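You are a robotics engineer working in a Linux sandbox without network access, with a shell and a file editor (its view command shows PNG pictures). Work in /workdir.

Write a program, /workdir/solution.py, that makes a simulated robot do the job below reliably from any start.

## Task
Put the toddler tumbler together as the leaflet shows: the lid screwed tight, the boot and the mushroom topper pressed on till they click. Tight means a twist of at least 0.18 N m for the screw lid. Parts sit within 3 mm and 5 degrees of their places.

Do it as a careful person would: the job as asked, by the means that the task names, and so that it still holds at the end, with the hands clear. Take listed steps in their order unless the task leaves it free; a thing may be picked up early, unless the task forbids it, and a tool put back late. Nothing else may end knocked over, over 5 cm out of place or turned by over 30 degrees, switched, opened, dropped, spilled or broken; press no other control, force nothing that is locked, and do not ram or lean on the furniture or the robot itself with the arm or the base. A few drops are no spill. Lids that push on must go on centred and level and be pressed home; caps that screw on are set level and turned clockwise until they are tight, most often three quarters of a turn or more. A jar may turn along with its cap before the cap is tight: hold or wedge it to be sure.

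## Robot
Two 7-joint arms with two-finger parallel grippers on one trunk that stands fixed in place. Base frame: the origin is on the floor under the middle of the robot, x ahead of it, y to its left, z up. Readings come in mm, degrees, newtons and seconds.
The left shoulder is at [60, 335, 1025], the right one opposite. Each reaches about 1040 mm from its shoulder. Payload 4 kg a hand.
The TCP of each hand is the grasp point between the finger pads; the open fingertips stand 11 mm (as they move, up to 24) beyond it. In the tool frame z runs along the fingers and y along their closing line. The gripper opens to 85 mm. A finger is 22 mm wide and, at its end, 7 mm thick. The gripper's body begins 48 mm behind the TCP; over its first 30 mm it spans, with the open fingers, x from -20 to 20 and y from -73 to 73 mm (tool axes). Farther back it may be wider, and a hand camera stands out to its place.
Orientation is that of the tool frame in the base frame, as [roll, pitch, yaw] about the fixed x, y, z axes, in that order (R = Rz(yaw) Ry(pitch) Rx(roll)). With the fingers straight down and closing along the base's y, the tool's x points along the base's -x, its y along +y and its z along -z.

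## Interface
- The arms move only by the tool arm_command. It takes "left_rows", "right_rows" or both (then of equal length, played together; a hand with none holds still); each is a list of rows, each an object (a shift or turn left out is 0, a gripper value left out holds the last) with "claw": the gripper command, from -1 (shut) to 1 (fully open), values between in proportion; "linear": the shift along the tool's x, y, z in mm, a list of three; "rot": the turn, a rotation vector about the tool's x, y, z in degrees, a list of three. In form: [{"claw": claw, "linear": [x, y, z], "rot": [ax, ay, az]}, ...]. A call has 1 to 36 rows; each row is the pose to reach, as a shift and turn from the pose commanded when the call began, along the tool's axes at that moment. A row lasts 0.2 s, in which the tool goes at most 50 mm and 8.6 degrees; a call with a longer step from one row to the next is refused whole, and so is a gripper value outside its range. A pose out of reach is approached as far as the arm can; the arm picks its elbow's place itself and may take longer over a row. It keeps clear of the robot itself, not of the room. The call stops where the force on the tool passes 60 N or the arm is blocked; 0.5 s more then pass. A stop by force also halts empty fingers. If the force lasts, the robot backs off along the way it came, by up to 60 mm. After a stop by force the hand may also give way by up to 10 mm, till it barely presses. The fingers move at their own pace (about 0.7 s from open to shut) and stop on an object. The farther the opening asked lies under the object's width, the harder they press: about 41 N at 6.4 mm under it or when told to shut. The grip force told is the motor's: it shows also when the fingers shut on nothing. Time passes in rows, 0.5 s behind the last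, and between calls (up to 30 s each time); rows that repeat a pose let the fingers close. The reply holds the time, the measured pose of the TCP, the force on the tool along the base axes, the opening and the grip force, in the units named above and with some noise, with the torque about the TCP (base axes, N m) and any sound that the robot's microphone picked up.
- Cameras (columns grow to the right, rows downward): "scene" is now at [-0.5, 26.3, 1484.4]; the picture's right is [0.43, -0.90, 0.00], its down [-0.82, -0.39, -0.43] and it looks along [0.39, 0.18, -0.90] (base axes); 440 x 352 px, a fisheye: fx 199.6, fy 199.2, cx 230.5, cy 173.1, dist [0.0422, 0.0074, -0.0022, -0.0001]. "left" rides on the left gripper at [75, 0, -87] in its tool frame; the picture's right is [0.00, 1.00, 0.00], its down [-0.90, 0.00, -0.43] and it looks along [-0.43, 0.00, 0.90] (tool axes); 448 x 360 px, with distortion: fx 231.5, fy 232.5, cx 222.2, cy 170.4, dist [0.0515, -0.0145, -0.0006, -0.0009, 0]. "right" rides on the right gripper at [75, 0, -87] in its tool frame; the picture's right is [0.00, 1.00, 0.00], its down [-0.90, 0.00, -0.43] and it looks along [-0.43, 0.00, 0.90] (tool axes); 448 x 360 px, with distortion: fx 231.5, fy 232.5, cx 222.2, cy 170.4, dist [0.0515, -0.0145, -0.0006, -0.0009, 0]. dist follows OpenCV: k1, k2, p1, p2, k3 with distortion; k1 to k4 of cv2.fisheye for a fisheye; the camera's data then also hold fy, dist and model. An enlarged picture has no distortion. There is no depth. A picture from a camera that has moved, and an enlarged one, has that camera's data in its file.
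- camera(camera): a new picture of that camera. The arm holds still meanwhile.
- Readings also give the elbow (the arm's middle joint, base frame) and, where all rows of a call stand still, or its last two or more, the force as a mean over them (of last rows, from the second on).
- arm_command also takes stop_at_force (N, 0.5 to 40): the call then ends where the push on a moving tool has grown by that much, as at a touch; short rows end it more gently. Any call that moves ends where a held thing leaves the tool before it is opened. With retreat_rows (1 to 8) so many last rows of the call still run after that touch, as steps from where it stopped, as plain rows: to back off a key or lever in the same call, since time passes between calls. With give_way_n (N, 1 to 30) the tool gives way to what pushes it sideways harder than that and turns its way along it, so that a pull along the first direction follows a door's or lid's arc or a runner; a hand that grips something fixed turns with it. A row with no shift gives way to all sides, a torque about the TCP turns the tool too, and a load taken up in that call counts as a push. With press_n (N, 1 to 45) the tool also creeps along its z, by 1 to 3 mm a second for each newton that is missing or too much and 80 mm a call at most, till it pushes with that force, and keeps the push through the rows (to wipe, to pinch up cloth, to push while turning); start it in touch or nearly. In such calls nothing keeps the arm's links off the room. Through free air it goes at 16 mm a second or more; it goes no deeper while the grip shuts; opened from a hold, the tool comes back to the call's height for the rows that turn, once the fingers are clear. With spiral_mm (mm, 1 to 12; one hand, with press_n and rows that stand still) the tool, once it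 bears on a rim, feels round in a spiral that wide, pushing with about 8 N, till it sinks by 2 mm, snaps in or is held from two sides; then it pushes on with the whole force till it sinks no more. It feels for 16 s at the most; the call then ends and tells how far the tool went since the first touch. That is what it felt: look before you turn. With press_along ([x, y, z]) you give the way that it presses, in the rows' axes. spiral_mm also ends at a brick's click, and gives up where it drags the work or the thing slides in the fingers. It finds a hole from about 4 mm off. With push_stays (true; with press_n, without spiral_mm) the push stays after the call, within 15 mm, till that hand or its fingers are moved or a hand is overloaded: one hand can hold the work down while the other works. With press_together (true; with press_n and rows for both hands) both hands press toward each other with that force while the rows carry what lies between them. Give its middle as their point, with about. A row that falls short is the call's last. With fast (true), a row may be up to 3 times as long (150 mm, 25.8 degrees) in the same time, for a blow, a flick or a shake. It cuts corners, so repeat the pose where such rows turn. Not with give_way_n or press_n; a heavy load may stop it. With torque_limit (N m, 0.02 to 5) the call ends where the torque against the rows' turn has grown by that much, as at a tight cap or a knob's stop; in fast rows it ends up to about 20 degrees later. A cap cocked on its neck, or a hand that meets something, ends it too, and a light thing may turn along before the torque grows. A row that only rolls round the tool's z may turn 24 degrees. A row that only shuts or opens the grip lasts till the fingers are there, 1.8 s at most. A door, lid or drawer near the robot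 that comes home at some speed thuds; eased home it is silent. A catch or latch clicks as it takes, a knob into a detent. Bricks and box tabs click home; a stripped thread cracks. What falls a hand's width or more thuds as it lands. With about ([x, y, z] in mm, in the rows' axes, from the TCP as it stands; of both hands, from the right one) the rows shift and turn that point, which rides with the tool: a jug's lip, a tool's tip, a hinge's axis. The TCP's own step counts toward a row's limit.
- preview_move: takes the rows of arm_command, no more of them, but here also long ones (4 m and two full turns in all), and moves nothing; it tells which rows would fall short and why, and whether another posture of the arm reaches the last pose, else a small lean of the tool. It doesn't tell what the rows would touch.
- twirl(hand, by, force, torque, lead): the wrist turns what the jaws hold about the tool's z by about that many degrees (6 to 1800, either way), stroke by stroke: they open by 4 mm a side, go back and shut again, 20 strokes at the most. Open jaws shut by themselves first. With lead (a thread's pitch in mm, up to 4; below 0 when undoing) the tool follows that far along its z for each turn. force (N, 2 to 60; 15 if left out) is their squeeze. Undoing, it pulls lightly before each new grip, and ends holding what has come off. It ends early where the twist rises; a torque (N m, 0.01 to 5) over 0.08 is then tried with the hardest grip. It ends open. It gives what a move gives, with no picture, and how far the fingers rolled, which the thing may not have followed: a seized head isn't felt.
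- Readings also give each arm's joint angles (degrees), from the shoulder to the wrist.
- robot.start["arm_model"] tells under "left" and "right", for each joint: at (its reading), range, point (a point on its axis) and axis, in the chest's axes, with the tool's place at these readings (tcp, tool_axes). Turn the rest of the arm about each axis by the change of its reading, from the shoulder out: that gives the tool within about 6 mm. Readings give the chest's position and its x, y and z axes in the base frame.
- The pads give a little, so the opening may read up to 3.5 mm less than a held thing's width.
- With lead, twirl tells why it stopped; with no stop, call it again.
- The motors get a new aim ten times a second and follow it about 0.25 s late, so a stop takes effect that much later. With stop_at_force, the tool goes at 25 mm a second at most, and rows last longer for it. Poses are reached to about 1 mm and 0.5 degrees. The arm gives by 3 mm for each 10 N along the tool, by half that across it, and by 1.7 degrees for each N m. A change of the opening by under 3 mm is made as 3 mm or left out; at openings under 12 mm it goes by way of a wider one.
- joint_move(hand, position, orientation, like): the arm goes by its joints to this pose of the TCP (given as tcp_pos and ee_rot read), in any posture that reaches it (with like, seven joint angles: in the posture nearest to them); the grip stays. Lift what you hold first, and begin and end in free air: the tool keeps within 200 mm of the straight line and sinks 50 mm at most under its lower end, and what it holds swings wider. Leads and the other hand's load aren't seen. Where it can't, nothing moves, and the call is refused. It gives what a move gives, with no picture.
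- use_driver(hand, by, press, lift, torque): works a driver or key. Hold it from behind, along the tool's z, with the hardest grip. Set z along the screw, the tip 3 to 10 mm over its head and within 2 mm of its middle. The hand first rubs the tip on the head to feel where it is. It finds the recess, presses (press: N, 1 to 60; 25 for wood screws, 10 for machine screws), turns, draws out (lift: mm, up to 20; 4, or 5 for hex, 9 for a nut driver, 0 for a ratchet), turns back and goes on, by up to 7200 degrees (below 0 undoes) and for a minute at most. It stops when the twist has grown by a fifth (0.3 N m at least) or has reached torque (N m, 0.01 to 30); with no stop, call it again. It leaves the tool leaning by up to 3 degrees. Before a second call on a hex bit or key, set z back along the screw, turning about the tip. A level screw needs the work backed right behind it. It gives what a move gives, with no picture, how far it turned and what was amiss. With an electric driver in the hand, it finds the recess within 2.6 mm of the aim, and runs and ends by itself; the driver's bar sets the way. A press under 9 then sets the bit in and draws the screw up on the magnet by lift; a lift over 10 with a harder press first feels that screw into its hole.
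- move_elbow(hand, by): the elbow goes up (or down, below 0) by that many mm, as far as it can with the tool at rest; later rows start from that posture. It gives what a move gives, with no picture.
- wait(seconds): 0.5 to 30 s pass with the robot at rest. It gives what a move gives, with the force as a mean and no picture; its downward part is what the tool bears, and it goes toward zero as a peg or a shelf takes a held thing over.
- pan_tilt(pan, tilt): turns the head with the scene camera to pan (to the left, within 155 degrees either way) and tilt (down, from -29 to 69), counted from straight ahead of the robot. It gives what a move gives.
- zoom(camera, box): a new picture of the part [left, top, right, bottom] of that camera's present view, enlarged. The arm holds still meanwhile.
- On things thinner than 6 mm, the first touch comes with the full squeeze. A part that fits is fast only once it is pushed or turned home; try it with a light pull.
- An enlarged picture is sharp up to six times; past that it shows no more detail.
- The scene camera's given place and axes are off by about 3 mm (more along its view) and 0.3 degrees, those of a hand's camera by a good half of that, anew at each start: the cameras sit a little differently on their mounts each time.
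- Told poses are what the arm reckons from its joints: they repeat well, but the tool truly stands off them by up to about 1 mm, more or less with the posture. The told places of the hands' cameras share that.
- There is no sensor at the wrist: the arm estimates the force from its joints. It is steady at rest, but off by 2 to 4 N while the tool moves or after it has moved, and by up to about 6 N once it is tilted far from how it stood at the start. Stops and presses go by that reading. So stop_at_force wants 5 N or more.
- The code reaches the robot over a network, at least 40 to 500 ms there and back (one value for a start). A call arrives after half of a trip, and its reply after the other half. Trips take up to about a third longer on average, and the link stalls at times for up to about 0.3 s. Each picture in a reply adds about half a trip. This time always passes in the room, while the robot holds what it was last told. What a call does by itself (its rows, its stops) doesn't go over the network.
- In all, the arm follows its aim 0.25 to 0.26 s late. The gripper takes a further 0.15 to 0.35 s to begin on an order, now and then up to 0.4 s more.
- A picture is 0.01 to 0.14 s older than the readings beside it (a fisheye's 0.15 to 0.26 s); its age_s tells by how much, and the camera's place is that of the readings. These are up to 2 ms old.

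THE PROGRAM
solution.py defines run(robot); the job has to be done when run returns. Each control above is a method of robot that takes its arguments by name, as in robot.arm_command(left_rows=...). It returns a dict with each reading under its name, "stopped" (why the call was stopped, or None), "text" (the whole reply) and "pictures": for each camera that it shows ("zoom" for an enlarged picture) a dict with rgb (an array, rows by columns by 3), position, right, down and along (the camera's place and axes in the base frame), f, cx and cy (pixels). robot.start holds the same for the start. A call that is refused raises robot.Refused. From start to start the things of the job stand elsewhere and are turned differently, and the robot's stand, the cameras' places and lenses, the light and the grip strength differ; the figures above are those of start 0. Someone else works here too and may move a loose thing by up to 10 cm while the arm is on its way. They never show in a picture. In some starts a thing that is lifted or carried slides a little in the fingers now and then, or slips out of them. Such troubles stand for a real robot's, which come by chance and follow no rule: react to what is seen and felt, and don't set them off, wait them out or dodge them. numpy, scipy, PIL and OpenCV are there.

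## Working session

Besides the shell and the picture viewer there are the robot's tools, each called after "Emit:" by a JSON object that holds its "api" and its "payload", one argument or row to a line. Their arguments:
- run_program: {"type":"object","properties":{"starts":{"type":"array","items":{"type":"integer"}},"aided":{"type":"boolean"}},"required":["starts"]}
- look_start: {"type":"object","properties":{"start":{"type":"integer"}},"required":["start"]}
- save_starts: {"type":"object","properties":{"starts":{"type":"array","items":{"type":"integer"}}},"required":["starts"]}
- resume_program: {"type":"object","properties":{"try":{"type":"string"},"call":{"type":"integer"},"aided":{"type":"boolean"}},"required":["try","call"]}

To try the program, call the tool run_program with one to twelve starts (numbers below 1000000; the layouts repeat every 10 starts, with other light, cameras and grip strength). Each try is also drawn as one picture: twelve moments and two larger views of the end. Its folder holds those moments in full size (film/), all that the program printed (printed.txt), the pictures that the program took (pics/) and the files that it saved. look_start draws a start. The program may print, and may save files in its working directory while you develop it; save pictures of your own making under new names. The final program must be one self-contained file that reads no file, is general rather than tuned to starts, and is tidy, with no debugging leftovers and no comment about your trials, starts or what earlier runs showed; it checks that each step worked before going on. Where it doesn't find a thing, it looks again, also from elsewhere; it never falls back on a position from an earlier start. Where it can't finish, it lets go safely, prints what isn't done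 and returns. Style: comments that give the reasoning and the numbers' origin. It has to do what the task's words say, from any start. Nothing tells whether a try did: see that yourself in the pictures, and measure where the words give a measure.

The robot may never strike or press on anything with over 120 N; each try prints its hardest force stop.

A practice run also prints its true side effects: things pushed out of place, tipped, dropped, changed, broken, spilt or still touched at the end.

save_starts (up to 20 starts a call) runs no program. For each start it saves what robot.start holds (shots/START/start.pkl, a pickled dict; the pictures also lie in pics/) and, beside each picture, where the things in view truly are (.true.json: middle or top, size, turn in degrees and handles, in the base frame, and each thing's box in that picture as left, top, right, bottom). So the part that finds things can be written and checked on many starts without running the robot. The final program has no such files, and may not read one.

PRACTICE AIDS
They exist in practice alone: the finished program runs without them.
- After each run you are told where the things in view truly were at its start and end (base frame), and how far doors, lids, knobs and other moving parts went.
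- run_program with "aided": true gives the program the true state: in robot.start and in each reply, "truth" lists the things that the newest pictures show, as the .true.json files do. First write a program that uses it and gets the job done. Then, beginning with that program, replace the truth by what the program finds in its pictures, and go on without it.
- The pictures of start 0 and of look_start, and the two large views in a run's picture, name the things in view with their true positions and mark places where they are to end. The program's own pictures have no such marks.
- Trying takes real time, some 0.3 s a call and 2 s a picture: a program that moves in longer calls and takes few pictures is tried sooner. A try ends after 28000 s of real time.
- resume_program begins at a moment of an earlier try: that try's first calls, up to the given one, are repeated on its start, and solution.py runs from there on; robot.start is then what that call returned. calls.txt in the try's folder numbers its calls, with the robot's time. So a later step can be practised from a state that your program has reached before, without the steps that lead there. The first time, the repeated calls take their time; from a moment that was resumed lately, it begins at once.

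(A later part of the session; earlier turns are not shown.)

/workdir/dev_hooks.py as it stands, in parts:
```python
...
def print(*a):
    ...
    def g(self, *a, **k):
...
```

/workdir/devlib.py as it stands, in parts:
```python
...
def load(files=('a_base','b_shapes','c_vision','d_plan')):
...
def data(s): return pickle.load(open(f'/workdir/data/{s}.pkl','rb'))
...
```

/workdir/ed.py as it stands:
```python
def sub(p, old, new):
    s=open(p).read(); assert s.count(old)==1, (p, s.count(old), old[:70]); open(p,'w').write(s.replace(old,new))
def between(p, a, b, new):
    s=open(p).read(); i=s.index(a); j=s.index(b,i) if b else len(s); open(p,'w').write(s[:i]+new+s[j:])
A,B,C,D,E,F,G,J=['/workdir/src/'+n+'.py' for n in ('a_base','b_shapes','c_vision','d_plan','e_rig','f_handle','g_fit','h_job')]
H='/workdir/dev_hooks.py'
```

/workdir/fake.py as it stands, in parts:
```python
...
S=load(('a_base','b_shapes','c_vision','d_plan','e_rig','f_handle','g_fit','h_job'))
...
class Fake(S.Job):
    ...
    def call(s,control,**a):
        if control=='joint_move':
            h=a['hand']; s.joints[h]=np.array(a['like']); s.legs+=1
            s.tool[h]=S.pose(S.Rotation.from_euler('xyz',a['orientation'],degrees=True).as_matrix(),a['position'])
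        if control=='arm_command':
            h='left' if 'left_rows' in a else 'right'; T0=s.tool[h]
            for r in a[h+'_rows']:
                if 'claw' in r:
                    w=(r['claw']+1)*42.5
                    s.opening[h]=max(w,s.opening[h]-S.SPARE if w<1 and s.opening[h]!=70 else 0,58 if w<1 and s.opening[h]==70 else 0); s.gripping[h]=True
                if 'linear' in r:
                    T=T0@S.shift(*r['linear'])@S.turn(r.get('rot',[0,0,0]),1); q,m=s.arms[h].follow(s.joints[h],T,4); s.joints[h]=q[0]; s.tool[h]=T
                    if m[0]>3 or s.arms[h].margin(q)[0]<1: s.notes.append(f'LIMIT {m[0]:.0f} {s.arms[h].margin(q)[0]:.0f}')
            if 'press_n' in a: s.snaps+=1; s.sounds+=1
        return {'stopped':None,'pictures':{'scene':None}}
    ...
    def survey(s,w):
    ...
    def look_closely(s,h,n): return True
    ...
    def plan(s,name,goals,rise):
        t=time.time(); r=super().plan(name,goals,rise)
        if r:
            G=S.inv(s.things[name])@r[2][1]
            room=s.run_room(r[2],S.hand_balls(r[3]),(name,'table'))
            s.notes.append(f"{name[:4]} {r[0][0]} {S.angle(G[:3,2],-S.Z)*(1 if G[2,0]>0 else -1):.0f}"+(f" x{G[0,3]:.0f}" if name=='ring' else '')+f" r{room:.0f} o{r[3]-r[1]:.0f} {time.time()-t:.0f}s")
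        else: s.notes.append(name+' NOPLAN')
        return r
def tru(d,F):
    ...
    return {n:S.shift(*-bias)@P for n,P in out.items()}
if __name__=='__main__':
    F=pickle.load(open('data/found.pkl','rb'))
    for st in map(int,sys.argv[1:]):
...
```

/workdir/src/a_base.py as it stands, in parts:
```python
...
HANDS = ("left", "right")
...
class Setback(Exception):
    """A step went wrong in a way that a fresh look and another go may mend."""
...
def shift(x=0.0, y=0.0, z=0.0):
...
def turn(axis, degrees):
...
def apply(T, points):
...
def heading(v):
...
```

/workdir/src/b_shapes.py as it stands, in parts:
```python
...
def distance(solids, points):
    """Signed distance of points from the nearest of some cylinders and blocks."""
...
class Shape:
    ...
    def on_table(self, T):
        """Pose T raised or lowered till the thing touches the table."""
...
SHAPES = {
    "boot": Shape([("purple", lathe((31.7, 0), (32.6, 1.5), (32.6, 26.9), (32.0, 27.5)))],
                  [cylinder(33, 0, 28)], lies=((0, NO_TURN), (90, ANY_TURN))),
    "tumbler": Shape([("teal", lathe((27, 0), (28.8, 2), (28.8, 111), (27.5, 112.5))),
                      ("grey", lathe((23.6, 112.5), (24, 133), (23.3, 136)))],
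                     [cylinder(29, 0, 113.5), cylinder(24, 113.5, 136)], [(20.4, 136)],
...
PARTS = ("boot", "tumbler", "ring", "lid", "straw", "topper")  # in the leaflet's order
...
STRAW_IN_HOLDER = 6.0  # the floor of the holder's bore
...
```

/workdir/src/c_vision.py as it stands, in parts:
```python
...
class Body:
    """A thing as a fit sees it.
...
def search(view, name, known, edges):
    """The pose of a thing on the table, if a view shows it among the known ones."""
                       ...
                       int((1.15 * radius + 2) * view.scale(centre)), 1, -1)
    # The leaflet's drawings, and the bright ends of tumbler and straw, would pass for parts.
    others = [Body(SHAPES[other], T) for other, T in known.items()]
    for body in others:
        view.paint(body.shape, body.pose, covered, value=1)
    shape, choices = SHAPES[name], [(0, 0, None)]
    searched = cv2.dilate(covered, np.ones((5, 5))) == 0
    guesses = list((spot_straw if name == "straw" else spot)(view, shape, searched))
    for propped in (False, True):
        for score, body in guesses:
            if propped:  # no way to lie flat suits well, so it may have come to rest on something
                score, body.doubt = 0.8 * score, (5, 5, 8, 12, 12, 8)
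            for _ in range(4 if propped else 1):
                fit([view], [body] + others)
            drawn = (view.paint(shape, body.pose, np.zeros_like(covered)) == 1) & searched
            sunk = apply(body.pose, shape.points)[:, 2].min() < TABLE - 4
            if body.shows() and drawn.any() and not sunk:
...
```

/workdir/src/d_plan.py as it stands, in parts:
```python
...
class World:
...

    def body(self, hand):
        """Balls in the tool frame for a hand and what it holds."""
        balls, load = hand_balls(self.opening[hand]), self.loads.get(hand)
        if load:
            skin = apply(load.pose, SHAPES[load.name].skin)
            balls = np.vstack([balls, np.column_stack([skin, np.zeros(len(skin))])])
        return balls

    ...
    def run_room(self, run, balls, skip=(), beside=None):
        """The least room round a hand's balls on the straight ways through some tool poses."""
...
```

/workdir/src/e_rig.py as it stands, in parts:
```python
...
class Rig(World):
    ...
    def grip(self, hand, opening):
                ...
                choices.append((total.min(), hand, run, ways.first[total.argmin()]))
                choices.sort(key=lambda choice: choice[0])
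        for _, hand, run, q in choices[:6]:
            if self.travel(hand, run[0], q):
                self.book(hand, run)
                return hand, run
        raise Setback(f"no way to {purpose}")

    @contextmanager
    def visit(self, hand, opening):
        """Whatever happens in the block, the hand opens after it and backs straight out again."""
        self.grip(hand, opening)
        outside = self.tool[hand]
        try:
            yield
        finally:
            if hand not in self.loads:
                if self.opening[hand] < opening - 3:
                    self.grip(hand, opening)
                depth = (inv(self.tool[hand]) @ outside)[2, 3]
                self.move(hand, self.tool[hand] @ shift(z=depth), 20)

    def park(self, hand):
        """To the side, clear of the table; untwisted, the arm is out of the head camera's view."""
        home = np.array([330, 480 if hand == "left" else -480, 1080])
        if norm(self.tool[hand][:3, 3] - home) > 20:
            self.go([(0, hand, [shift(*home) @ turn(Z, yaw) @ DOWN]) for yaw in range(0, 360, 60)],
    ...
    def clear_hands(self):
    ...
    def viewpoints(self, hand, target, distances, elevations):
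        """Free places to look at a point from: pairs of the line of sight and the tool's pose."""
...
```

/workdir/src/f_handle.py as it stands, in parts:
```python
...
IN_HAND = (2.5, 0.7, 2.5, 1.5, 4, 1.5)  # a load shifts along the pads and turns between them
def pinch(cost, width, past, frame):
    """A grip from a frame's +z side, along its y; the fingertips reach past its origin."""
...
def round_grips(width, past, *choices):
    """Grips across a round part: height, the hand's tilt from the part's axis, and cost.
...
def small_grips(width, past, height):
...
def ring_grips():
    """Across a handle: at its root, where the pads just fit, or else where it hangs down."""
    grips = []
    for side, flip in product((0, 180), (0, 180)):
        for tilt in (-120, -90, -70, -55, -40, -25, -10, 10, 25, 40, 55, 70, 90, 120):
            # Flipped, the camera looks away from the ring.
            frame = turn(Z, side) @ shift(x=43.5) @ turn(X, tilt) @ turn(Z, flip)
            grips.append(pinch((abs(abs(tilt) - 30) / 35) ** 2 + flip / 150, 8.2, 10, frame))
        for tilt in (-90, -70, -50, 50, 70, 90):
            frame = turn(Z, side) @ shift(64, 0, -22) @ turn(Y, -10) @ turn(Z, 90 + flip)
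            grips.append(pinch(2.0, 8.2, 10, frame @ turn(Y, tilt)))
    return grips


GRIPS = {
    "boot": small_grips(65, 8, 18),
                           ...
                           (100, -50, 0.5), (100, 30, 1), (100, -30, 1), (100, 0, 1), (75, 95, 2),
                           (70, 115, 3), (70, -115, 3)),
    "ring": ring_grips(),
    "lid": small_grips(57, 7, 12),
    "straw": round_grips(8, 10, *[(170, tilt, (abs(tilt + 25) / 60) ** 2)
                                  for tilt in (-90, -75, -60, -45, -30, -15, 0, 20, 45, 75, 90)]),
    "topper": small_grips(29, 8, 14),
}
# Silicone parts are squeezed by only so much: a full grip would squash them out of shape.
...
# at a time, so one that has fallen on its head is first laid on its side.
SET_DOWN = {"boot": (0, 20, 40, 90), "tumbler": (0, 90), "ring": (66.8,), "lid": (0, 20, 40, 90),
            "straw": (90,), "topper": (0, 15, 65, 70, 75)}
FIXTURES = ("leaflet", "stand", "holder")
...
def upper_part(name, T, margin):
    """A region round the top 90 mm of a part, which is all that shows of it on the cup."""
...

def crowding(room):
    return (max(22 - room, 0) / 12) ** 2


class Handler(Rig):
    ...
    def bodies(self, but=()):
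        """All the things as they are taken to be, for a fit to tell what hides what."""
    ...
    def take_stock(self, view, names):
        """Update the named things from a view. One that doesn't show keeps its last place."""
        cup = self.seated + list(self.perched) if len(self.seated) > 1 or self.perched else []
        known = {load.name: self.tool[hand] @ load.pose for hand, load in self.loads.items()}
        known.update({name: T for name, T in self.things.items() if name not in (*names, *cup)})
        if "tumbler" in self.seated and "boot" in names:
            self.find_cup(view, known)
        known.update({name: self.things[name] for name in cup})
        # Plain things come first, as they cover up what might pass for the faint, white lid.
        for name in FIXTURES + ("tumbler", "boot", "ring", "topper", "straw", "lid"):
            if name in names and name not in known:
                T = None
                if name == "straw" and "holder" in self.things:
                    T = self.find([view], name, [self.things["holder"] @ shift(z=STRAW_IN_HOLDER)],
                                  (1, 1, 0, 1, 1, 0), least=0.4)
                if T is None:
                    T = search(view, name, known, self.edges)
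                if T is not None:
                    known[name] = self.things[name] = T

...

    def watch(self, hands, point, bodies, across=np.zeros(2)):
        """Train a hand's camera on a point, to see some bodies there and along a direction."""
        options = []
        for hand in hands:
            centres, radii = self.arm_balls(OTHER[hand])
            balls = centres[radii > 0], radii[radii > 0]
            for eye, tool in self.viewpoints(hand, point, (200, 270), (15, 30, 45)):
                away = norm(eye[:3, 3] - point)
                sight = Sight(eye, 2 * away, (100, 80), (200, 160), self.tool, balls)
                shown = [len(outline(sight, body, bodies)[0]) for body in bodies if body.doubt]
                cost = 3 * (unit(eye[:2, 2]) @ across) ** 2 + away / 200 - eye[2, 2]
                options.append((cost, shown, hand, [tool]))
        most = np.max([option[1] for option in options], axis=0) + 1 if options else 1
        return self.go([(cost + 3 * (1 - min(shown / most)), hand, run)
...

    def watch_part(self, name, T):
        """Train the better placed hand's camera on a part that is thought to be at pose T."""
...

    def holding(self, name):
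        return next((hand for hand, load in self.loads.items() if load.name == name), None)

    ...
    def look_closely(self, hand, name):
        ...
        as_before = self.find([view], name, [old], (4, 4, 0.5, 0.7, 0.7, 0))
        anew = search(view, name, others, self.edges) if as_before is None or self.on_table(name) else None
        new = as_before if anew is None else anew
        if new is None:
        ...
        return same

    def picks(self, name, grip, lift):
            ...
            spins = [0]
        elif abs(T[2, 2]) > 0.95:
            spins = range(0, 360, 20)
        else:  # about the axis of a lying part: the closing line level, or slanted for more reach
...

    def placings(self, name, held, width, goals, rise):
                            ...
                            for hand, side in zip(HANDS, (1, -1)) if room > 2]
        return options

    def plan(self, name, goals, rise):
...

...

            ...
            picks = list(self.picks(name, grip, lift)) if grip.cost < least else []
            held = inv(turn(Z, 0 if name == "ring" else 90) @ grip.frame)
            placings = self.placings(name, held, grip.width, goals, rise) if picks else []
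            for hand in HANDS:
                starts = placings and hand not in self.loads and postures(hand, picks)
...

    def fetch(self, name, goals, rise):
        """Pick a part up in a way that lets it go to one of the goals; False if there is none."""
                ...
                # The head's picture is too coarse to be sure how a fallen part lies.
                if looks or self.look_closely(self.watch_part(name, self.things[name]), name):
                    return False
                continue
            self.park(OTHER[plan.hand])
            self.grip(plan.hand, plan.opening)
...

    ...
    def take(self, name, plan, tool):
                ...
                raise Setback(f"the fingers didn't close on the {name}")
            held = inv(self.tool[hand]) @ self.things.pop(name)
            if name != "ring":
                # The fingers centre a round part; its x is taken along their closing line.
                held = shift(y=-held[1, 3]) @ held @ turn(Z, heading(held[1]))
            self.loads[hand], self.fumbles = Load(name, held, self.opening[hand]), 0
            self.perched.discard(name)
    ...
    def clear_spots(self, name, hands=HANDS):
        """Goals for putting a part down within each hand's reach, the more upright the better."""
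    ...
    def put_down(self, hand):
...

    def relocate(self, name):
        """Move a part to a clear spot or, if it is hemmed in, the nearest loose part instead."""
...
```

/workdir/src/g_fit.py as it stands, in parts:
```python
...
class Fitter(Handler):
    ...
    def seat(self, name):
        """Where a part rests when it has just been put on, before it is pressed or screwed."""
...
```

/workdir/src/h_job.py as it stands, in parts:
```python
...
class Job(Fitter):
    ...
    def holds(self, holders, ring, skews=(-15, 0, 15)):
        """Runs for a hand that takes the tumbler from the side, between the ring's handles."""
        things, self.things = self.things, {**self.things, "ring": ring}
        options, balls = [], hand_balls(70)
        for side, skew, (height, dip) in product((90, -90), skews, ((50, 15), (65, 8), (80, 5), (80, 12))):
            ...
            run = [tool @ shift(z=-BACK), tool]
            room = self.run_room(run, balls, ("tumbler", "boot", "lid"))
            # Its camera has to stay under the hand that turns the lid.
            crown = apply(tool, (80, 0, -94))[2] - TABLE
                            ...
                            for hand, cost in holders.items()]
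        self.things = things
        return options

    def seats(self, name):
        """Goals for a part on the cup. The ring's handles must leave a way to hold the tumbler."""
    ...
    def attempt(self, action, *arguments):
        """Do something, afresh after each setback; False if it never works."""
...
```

View /workdir/m.png

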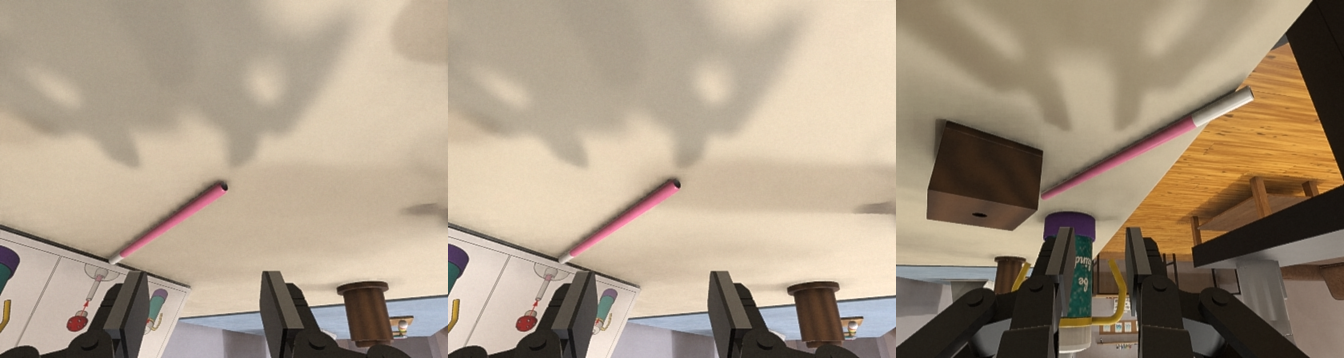

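```bash
cd /workdir && python3 - <<'E'
from ed import *
sub(C,'''    for propped in (False, True):''','''    if name == "straw" and "holder" in known:
        guesses.append((2.0, Body(shape, known["holder"] @ shift(z=STRAW_IN_HOLDER), (3, 3, 0, 1, 1, 0))))
    for propped in (False, True):''')
between(F,'''                T = None
                if name == "straw" and''','''                if T is not None:
                    known[name]''','''                T = search(view, name, known, self.edges)
''')
sub(F,'''        anew = search(view, name, others, self.edges) if as_before is None or self.on_table(name) else None
''','''        anew = search(view, name, others, self.edges) if as_before is None or self.on_table(name) else None
''')
sub(F,'''            for eye, tool in self.viewpoints(hand, point, (200, 270), (15, 30, 45)):''','''            for eye, tool in self.viewpoints(hand, point, (200, 270), elevations):''')
sub(F,'''    def watch(self, hands, point, bodies, across=np.zeros(2)):''','''    def watch(self, hands, point, bodies, across=np.zeros(2), elevations=(15, 30, 45)):''')
between(F,'''    def watch_part(''','''    def holding''','''    def watch_part(self, name, T, **options):
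        """Train the better placed hand's camera on a part that is thought to be at pose T."""
        return self.watch(HANDS, upper_part(name, T, 0).mean(0),
                          [Body(SHAPES[name], T, IN_HAND)] + self.bodies([name]), **options)

''')
sub(F,'''                if looks or self.look_closely(self.watch_part(name, self.things[name]), name):
                    return False
''','''                if looks or self.look_closely(
                        self.watch_part(name, self.things[name], elevations=(50, 70)), name):
                    return False
''')
sub(F,'''    """Across a handle: at its root, where the pads just fit, or else where it hangs down."""''','''    """Across a handle: at its root, where the pads just fit, or else lower down or at its tip."""''')
sub(F,'''            grips.append(pinch(2.0, 8.2, 10, frame @ turn(Y, tilt)))
''','''            grips.append(pinch(2.0, 8.2, 10, frame @ turn(Y, tilt)))
        for spin, tilt in product((0, 45, 90, 135), (-130, -100, 100, 130, 180)):
            frame = turn(Z, side) @ shift(57, 0, -55) @ turn(Y, 23) @ turn(Z, spin + flip)
            grips.append(pinch(4.0, 8.2, 10, frame @ turn(Y, tilt)))
''')
sub(F,'''                           (70, 115, 3), (70, -115, 3)),''','''                           (70, 115, 3), (70, -115, 3),
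                           *product((15, 45, 100), (-130, -90, 90, 130), [4])),''')
sub(F,'''    "straw": round_grips(8, 10, *[(170, tilt, (abs(tilt + 25) / 60) ** 2)
                                  for tilt in (-90, -75, -60, -45, -30, -15, 0, 20, 45, 75, 90)]),''','''    "straw": round_grips(8, 10, *[(170, tilt, (abs(tilt + 25) / 60) ** 2)
                                  for tilt in (-90, -75, -60, -45, -30, -15, 0, 20, 45, 75, 90)],
                         *product((15, 55, 95, 135), (-130, -90, -50, 50, 90, 130), [4])),''')
sub(F,'''"ring": (66.8,),''','''"ring": (66.8, 180),''')
sub(F,'''"topper": (0, 15, 65, 70, 75)}''','''"topper": (0, 15, 65, 70, 75, 122, 180)}''')
sub(F,'''SET_DOWN = {"boot": (0, 20, 40, 90), "tumbler": (0, 90), "ring": (66.8, 180), "lid": (0, 20, 40, 90),
            "straw": (90,),''','''SET_DOWN = {"boot": (0, 20, 40, 90), "tumbler": (0, 90), "ring": (66.8, 180),
            "lid": (0, 20, 40, 90, 180), "straw": (90,),''')
between(F,'''    def relocate(self, name):''',None,'''    def in_the_way(self, name):
        """The loose parts round one, nearest first, if it could be had without them."""
        skin = apply(self.things[name], SHAPES[name].skin)
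        gaps = {other: distance(SHAPES[other].solids, apply(inv(T), skin)).min()
                for other, T in self.things.items() if other in PARTS
                and other not in [name, *self.seated, *self.perched]}
        near = sorted((other for other in gaps if gaps[other] < 100), key=gaps.get)
        with self.suppose(**dict.fromkeys(near)):
            return near if near and self.plan(name, self.clear_spots(name), 40) else []

    def relocate(self, name):
        """Move a part to a clear spot or, if it is hemmed in, a loose part beside it instead."""
        if not (self.holding(name) or self.fetch(name, self.clear_spots(name), 40)
                or any(self.fetch(part, self.clear_spots(part), 40) for part in self.in_the_way(name))):
            raise Setback(f"neither hand can get at the {name}")
        self.put_down(next(iter(self.loads)))
''')
sub(D,'''    def body(self, hand):''','''    @contextmanager
    def suppose(self, **changes):
        """Within the block, some things are taken to be at other poses, or (None) to be gone."""
        things = self.things
        self.things = {name: T for name, T in {**things, **changes}.items() if T is not None}
        try:
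            yield
        finally:
            self.things = things

    def body(self, hand):''')
sub(J,'''        things, self.things = self.things, {**self.things, "ring": ring}
''','')
sub(J,'''            room = self.run_room(run, balls, ("tumbler", "boot", "lid"))
''','''            with self.suppose(ring=ring):
                room = self.run_room(run, balls, ("tumbler", "boot", "lid"))
''')
sub(J,'''        self.things = things
        return options''','''        return options''')
E
cat > mc.py <<'E'
"""Monte Carlo of the planner on fallen parts: mc.py seed n [parts]"""
from fake import *
import io, contextlib
F=pickle.load(open('data/found.pkl','rb'))
RESTS={'tumbler':[90]*5+[0],'ring':[66.8]*3+[180],'lid':[0,0,0,90,146.6,180],'straw':[90],'topper':[0,65,65,122,122,146,163,180]}
def scene(rng,name):
    st=int(rng.integers(10)); d=data(st); T=tru(d,F[st]); j=Fake(d['start'],T); j.edges=(491,-630,480 if st==4 else 570)
    j.survey(0); j.setbacks=0; j.clear_hands()
    if st in (0,4): j.things['boot']=S.shift(597,30 if st==0 else 0,740)
    j.seated=['boot']; k=S.PARTS.index(name); src=S.apply(j.things[name],S.SHAPES[name].middle)
    for n in S.PARTS[1:k]:
        P=j.seat(n)
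        if n=='ring': P=min(j.seats('ring'),key=lambda g:g[0])[1]
        if n=='lid': P=P@S.shift(z=-6)
        j.things[n]=P; j.seated.append(n)
    del j.things[name]; sh=S.SHAPES[name]; tilt=rng.choice(RESTS[name]); j.snaps=int(k>1)
    while True:
        at=src[:2]+(j.things['boot'][:2,3]-src[:2])*rng.choice([0,rng.random()])+rng.normal(0,55,2)
        P=S.shift(*at)@S.turn(S.Z,rng.uniform(0,360))@sh.on_table(S.turn(S.X,tilt)@S.shift(*-sh.middle))
        gap=lambda P: min(S.distance(S.SHAPES[n].solids,S.apply(S.inv(Q),S.apply(P,sh.skin))).min() for n,Q in j.things.items())
        a=rng.uniform(0,6.28); n=0
        while gap(P)<0.5 and n<25: P=S.shift(2*np.cos(a),2*np.sin(a))@P; n+=1
        if n<25 and S.apply(P,sh.middle)[0]>505: break
    j.things[name]=P
    return j,f"L{st} {name} t{tilt} at{S.apply(P,sh.middle)[:2].round()} gap{gap(P):.0f}"
if __name__=='__main__':
  for seed in range(int(sys.argv[1]),int(sys.argv[2])):
    rng=np.random.default_rng(seed); names=sys.argv[3:] or list(RESTS); name=names[seed%len(names)]
    j,desc=scene(rng,name); t=time.time(); out=io.StringIO(); j.screw=lambda:None; j.click_home=lambda *a:None; S.GOES=4
    with contextlib.redirect_stdout(out): ok=j.attempt(j.step,name)
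    print('OK ' if ok else 'BAD',seed,desc,len(out.getvalue().split('\n'))-1,'' if ok else set(x[9:45] for x in out.getvalue().split('\n') if x),f'{time.time()-t:.0f}s',flush=True)
E
cat > mc.sh <<'E'
#!/bin/bash
cd /workdir; a=$1; b=$2; shift; shift; m=$(((a+b)/2))
python3 mc.py $a $m "$@" > /tmp/m1.txt 2>&1 & python3 mc.py $m $b "$@" > /tmp/m2.txt 2>&1; wait
cat /tmp/m1.txt /tmp/m2.txt > /tmp/mc.txt; awk '{k=$1" "$4; c[k]++} END {for (k in c) print k, c[k]}' /tmp/mc.txt | sort | tr '\n' ';'; echo; grep -v "^OK" /tmp/mc.txt | cut -c1-150 | head -${N:-25}
E
chmod +x mc.sh; timeout 570 ./mc.sh 0 100
```

```text
BAD lid 2;BAD ring 7;BAD straw 11;BAD topper 4;OK lid 18;OK ring 13;OK straw 9;OK topper 16;OK tumbler 20;
BAD 4 L7 topper t180 at[684.  -7.] gap-0 4 {'neither hand can get at the topper.'} 18s
BAD 13 L8 straw t90 at[689. -12.] gap-0 4 {'neither hand can get at the straw.'} 3s
BAD 21 L3 ring t180.0 at[854. 198.] gap-2 4 {'the ring had to be laid down afresh.'} 61s
BAD 31 L5 ring t180.0 at[626. 173.] gap-2 4 {'the ring had to be laid down afresh.'} 85s
BAD 33 L8 straw t90 at[746. -19.] gap-0 4 {'neither hand can get at the straw.'} 5s
BAD 41 L6 ring t180.0 at[572. 267.] gap-2 4 {'the ring had to be laid down afresh.'} 75s
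BAD 46 L5 ring t180.0 at[598. 194.] gap-2 4 {'the ring had to be laid down afresh.'} 83s
BAD 47 L0 lid t146.6 at[563.  82.] gap-0 4 {'neither hand can get at the lid.'} 9s
BAD 48 L1 straw t90 at[822. -65.] gap-0 4 {'neither hand can get at the straw.'} 5s
BAD 51 L3 ring t180.0 at[830. 183.] gap-2 4 {'the ring had to be laid down afresh.'} 66s
BAD 57 L0 lid t146.6 at[703.  89.] gap-0 4 {'neither hand can get at the lid.'} 29s
BAD 59 L7 topper t122 at[650. -14.] gap-0 4 {'neither hand can get at the topper.'} 8s
BAD 63 L4 straw t90 at[781.  14.] gap-0 4 {'neither hand can get at the straw.'} 5s
BAD 66 L9 ring t180.0 at[559.   4.] gap-2 4 {'the ring had to be laid down afresh.'} 76s
BAD 68 L4 straw t90 at[ 633. -120.] gap-0 4 {'neither hand can get at the straw.'} 5s
BAD 69 L0 topper t122 at[620. -28.] gap-0 4 {'neither hand can get at the topper.'} 7s
BAD 73 L8 straw t90 at[624. -75.] gap-0 4 {'neither hand can get at the straw.'} 5s
BAD 76 L5 ring t180.0 at[583. 343.] gap-2 4 {'the ring had to be laid down afresh.'} 81s
BAD 78 L7 straw t90 at[729. -37.] gap-0 4 {'neither hand can get at the straw.'} 3s
BAD 83 L7 straw t90 at[733. -54.] gap-0 4 {'neither hand can get at the straw.'} 4s
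BAD 88 L5 straw t90 at[ 764. -224.] gap-0 4 {'neither hand can get at the straw.'} 5s
BAD 93 L9 straw t90 at[734. -22.] gap-0 4 {'neither hand can get at the straw.'} 4s
BAD 98 L3 straw t90 at[607.  68.] gap-0 4 {"the fingers didn't close on the stra"} 4s
BAD 99 L9 topper t122 at[671.  28.] gap-0 4 {'neither hand can get at the topper.'} 7s
```

```bash
cd /workdir && python3 - <<'E'
from ed import *
sub(F,'''        for tilt in (-90, -70, -50, 50, 70, 90):
            frame = turn(Z, side) @ shift(64, 0, -22) @ turn(Y, -10) @ turn(Z, 90 + flip)
            grips.append(pinch(2.0, 8.2, 10, frame @ turn(Y, tilt)))
        for spin, tilt in product((0, 45, 90, 135), (-130, -100, 100, 130, 180)):
            frame = turn(Z, side) @ shift(57, 0, -55) @ turn(Y, 23) @ turn(Z, spin + flip)
            grips.append(pinch(4.0, 8.2, 10, frame @ turn(Y, tilt)))
''','''        for tilt in (-140, -125, -110, -90, -70, -50, 50, 70, 90, 110, 125, 140):
            frame = turn(Z, side) @ shift(64, 0, -22) @ turn(Y, -10) @ turn(Z, 90 + flip)
            grips.append(pinch(2.0, 8.2, 10, frame @ turn(Y, tilt)))
        for spin, tilt in product((0, 90), (-130, 130, 180)):
            frame = turn(Z, side) @ shift(57, 0, -55) @ turn(Y, 23) @ turn(Z, spin + flip)
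            grips.append(pinch(4.0, 8.2, 10, frame @ turn(Y, tilt)))
''')
sub(F,'''    "topper": small_grips(29, 8, 14),
''','''    # The topper is about as high as it is wide: where it is hemmed in, it can be taken askew.
    "topper": small_grips(29, 8, 14) + [
        pinch(6, 29, 8, shift(z=14) @ turn(X, skew) @ turn(Y, tilt))
        for skew, tilt in product((-60, -30, 30, 60, 90), range(0, 360, 30))],
''')
sub(F,'''        elif abs(T[2, 2]) > 0.95:
            spins''','''        elif abs(T[2, 2]) > 0.95 or abs(grip.frame[2, 1]) > 0.1:
            spins''')
sub(F,'''            held = inv(turn(Z, 0 if name == "ring" else 90) @ grip.frame)
            placings = self.placings(name, held, grip.width, goals, rise) if picks else []
''','''            if not picks:
                continue
            held = as_held(name, inv(min(picks, key=lambda pick: pick[0])[1][1]) @ self.things[name])
            placings = self.placings(name, held, grip.width, goals, rise)
''')
sub(F,'''            held = inv(self.tool[hand]) @ self.things.pop(name)
            if name != "ring":
                # The fingers centre a round part; its x is taken along their closing line.
                held = shift(y=-held[1, 3]) @ held @ turn(Z, heading(held[1]))
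''','''            held = as_held(name, inv(self.tool[hand]) @ self.things.pop(name))
''')
sub(F,'def crowding(room):','''def as_held(name, T):
    """The fingers centre a round part at pose T; its x is then taken along their closing line."""
    if name == "ring":
        return T
    return shift(y=-apply(T, SHAPES[name].middle)[1]) @ T @ turn(Z, heading(T[1]))


def crowding(room):''')
sub('/workdir/fake.py',"s.opening[h]=max(w,s.opening[h]-S.SPARE if w<1","s.opening[h]=max(w,max(8,s.opening[h]-S.SPARE) if w<1")
E
timeout 570 ./mc.sh 0 130
```

```text
BAD lid 3;BAD straw 13;BAD topper 3;OK lid 23;OK ring 26;OK straw 13;OK topper 23;OK tumbler 26;
BAD 4 L7 topper t180 at[684.  -7.] gap-0 4 {'neither hand can get at the topper.'} 16s
BAD 13 L8 straw t90 at[689. -12.] gap-0 4 {'neither hand can get at the straw.'} 3s
BAD 33 L8 straw t90 at[746. -19.] gap-0 4 {'neither hand can get at the straw.'} 5s
BAD 47 L0 lid t146.6 at[563.  82.] gap-0 4 {'neither hand can get at the lid.'} 7s
BAD 48 L1 straw t90 at[822. -65.] gap-0 4 {'neither hand can get at the straw.'} 6s
BAD 57 L0 lid t146.6 at[703.  89.] gap-0 4 {'neither hand can get at the lid.'} 26s
BAD 59 L7 topper t122 at[650. -14.] gap-0 4 {'neither hand can get at the topper.'} 13s
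BAD 63 L4 straw t90 at[781.  14.] gap-0 4 {'neither hand can get at the straw.'} 8s
BAD 68 L4 straw t90 at[ 633. -120.] gap-0 4 {'the straw had to be laid down afresh', 'neither hand can get at the straw.'} 5s
BAD 69 L0 topper t122 at[620. -28.] gap-0 4 {'neither hand can get at the topper.'} 15s
BAD 73 L8 straw t90 at[624. -75.] gap-0 4 {'the straw had to be laid down afresh', 'neither hand can get at the straw.'} 4s
BAD 78 L7 straw t90 at[729. -37.] gap-0 4 {'neither hand can get at the straw.'} 4s
BAD 83 L7 straw t90 at[733. -54.] gap-0 4 {'the straw had to be laid down afresh', 'neither hand can get at the straw.'} 4s
BAD 88 L5 straw t90 at[ 764. -224.] gap-0 4 {'the straw had to be laid down afresh', 'neither hand can get at the straw.'} 4s
BAD 93 L9 straw t90 at[734. -22.] gap-0 4 {'neither hand can get at the straw.'} 5s
BAD 108 L0 straw t90 at[752. -62.] gap-0 4 {'the straw had to be laid down afresh', 'neither hand can get at the straw.'} 4s
BAD 113 L2 straw t90 at[ 633. -227.] gap-0 4 {'the straw had to be laid down afresh', 'neither hand can get at the straw.'} 6s
BAD 123 L0 straw t90 at[704. -69.] gap-0 4 {'the straw had to be laid down afresh', 'neither hand can get at the straw.'} 5s
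BAD 127 L5 lid t0.0 at[656. -45.] gap-0 4 {'neither hand can get at the lid.'} 22s
```

```bash
cd /workdir && ls && wc -l src/* && cat build.sh && cat mc.sh && cat mc.py
```

```text
__pycache__
build.sh
carries.py
cfg.py
data
dev_collect.py
dev_drop.py
dev_hooks.py
devlib.py
e1.py
e10.py
e11.py
e2.py
e3.py
e4.py
e5.py
e6.py
e7.py
e8.py
e9.py
ed.py
fake.py
fk.sh
geo.py
kin0.py
lay.py
lg.sh
lib0.py
m.png
mc.py
mc.sh
meas.py
mk.sh
mont.py
pics
runs
shape_fit.py
shots
solution.py
src
start0
summ.py
t10.py
t11.py
t12.py
t13.py
t14.py
t15.py
t16.py
t2.py
t3.py
t4.py
t5.py
t6.py
t7.py
t8.py
t9.py
   108 src/a_base.py
   163 src/b_shapes.py
   413 src/c_vision.py
   269 src/d_plan.py
   206 src/e_rig.py
   408 src/f_handle.py
   153 src/g_fit.py
   297 src/h_job.py
  2017 total
#!/bin/bash
# ./build.sh -> dev build; ./build.sh final -> clean build; extra files are appended to a dev build
cd /workdir
cat src/[a-z]_*.py > solution.py
if [ "$1" != final ]; then cat dev_hooks.py "$@" >> solution.py; fi
python3 -m py_compile solution.py && wc -l solution.py
#!/bin/bash
cd /workdir; a=$1; b=$2; shift; shift; m=$(((a+b)/2))
python3 mc.py $a $m "$@" > /tmp/m1.txt 2>&1 & python3 mc.py $m $b "$@" > /tmp/m2.txt 2>&1; wait
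cat /tmp/m1.txt /tmp/m2.txt > /tmp/mc.txt; awk '{k=$1" "$4; c[k]++} END {for (k in c) print k, c[k]}' /tmp/mc.txt | sort | tr '\n' ';'; echo; grep -v "^OK" /tmp/mc.txt | cut -c1-150 | head -${N:-25}
"""Monte Carlo of the planner on fallen parts: mc.py seed n [parts]"""
from fake import *
import io, contextlib
F=pickle.load(open('data/found.pkl','rb'))
RESTS={'tumbler':[90]*5+[0],'ring':[66.8]*3+[180],'lid':[0,0,0,90,146.6,180],'straw':[90],'topper':[0,65,65,122,122,146,163,180]}
def scene(rng,name):
    st=int(rng.integers(10)); d=data(st); T=tru(d,F[st]); j=Fake(d['start'],T); j.edges=(491,-630,480 if st==4 else 570)
    j.survey(0); j.setbacks=0; j.clear_hands()
    if st in (0,4): j.things['boot']=S.shift(597,30 if st==0 else 0,740)
    j.seated=['boot']; k=S.PARTS.index(name); src=S.apply(j.things[name],S.SHAPES[name].middle)
    for n in S.PARTS[1:k]:
        P=j.seat(n)
        if n=='ring': P=min(j.seats('ring'),key=lambda g:g[0])[1]
        if n=='lid': P=P@S.shift(z=-6)
        j.things[n]=P; j.seated.append(n)
    del j.things[name]; sh=S.SHAPES[name]; tilt=rng.choice(RESTS[name]); j.snaps=int(k>1)
    while True:
        at=src[:2]+(j.things['boot'][:2,3]-src[:2])*rng.choice([0,rng.random()])+rng.normal(0,55,2)
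        P=S.shift(*at)@S.turn(S.Z,rng.uniform(0,360))@sh.on_table(S.turn(S.X,tilt)@S.shift(*-sh.middle))
        gap=lambda P: min(S.distance(S.SHAPES[n].solids,S.apply(S.inv(Q),S.apply(P,sh.skin))).min() for n,Q in j.things.items())
        a=rng.uniform(0,6.28); n=0
        while gap(P)<0.5 and n<25: P=S.shift(2*np.cos(a),2*np.sin(a))@P; n+=1
        if n<25 and S.apply(P,sh.middle)[0]>505: break
    j.things[name]=P
    return j,f"L{st} {name} t{tilt} at{S.apply(P,sh.middle)[:2].round()} gap{gap(P):.0f}"
if __name__=='__main__':
  for seed in range(int(sys.argv[1]),int(sys.argv[2])):
    rng=np.random.default_rng(seed); names=sys.argv[3:] or list(RESTS); name=names[seed%len(names)]
    j,desc=scene(rng,name); t=time.time(); out=io.StringIO(); j.screw=lambda:None; j.click_home=lambda *a:None; S.GOES=4
    with contextlib.redirect_stdout(out): ok=j.attempt(j.step,name)
    print('OK ' if ok else 'BAD',seed,desc,len(out.getvalue().split('\n'))-1,'' if ok else set(x[9:45] for x in out.getvalue().split('\n') if x),f'{time.time()-t:.0f}s',flush=True)
```

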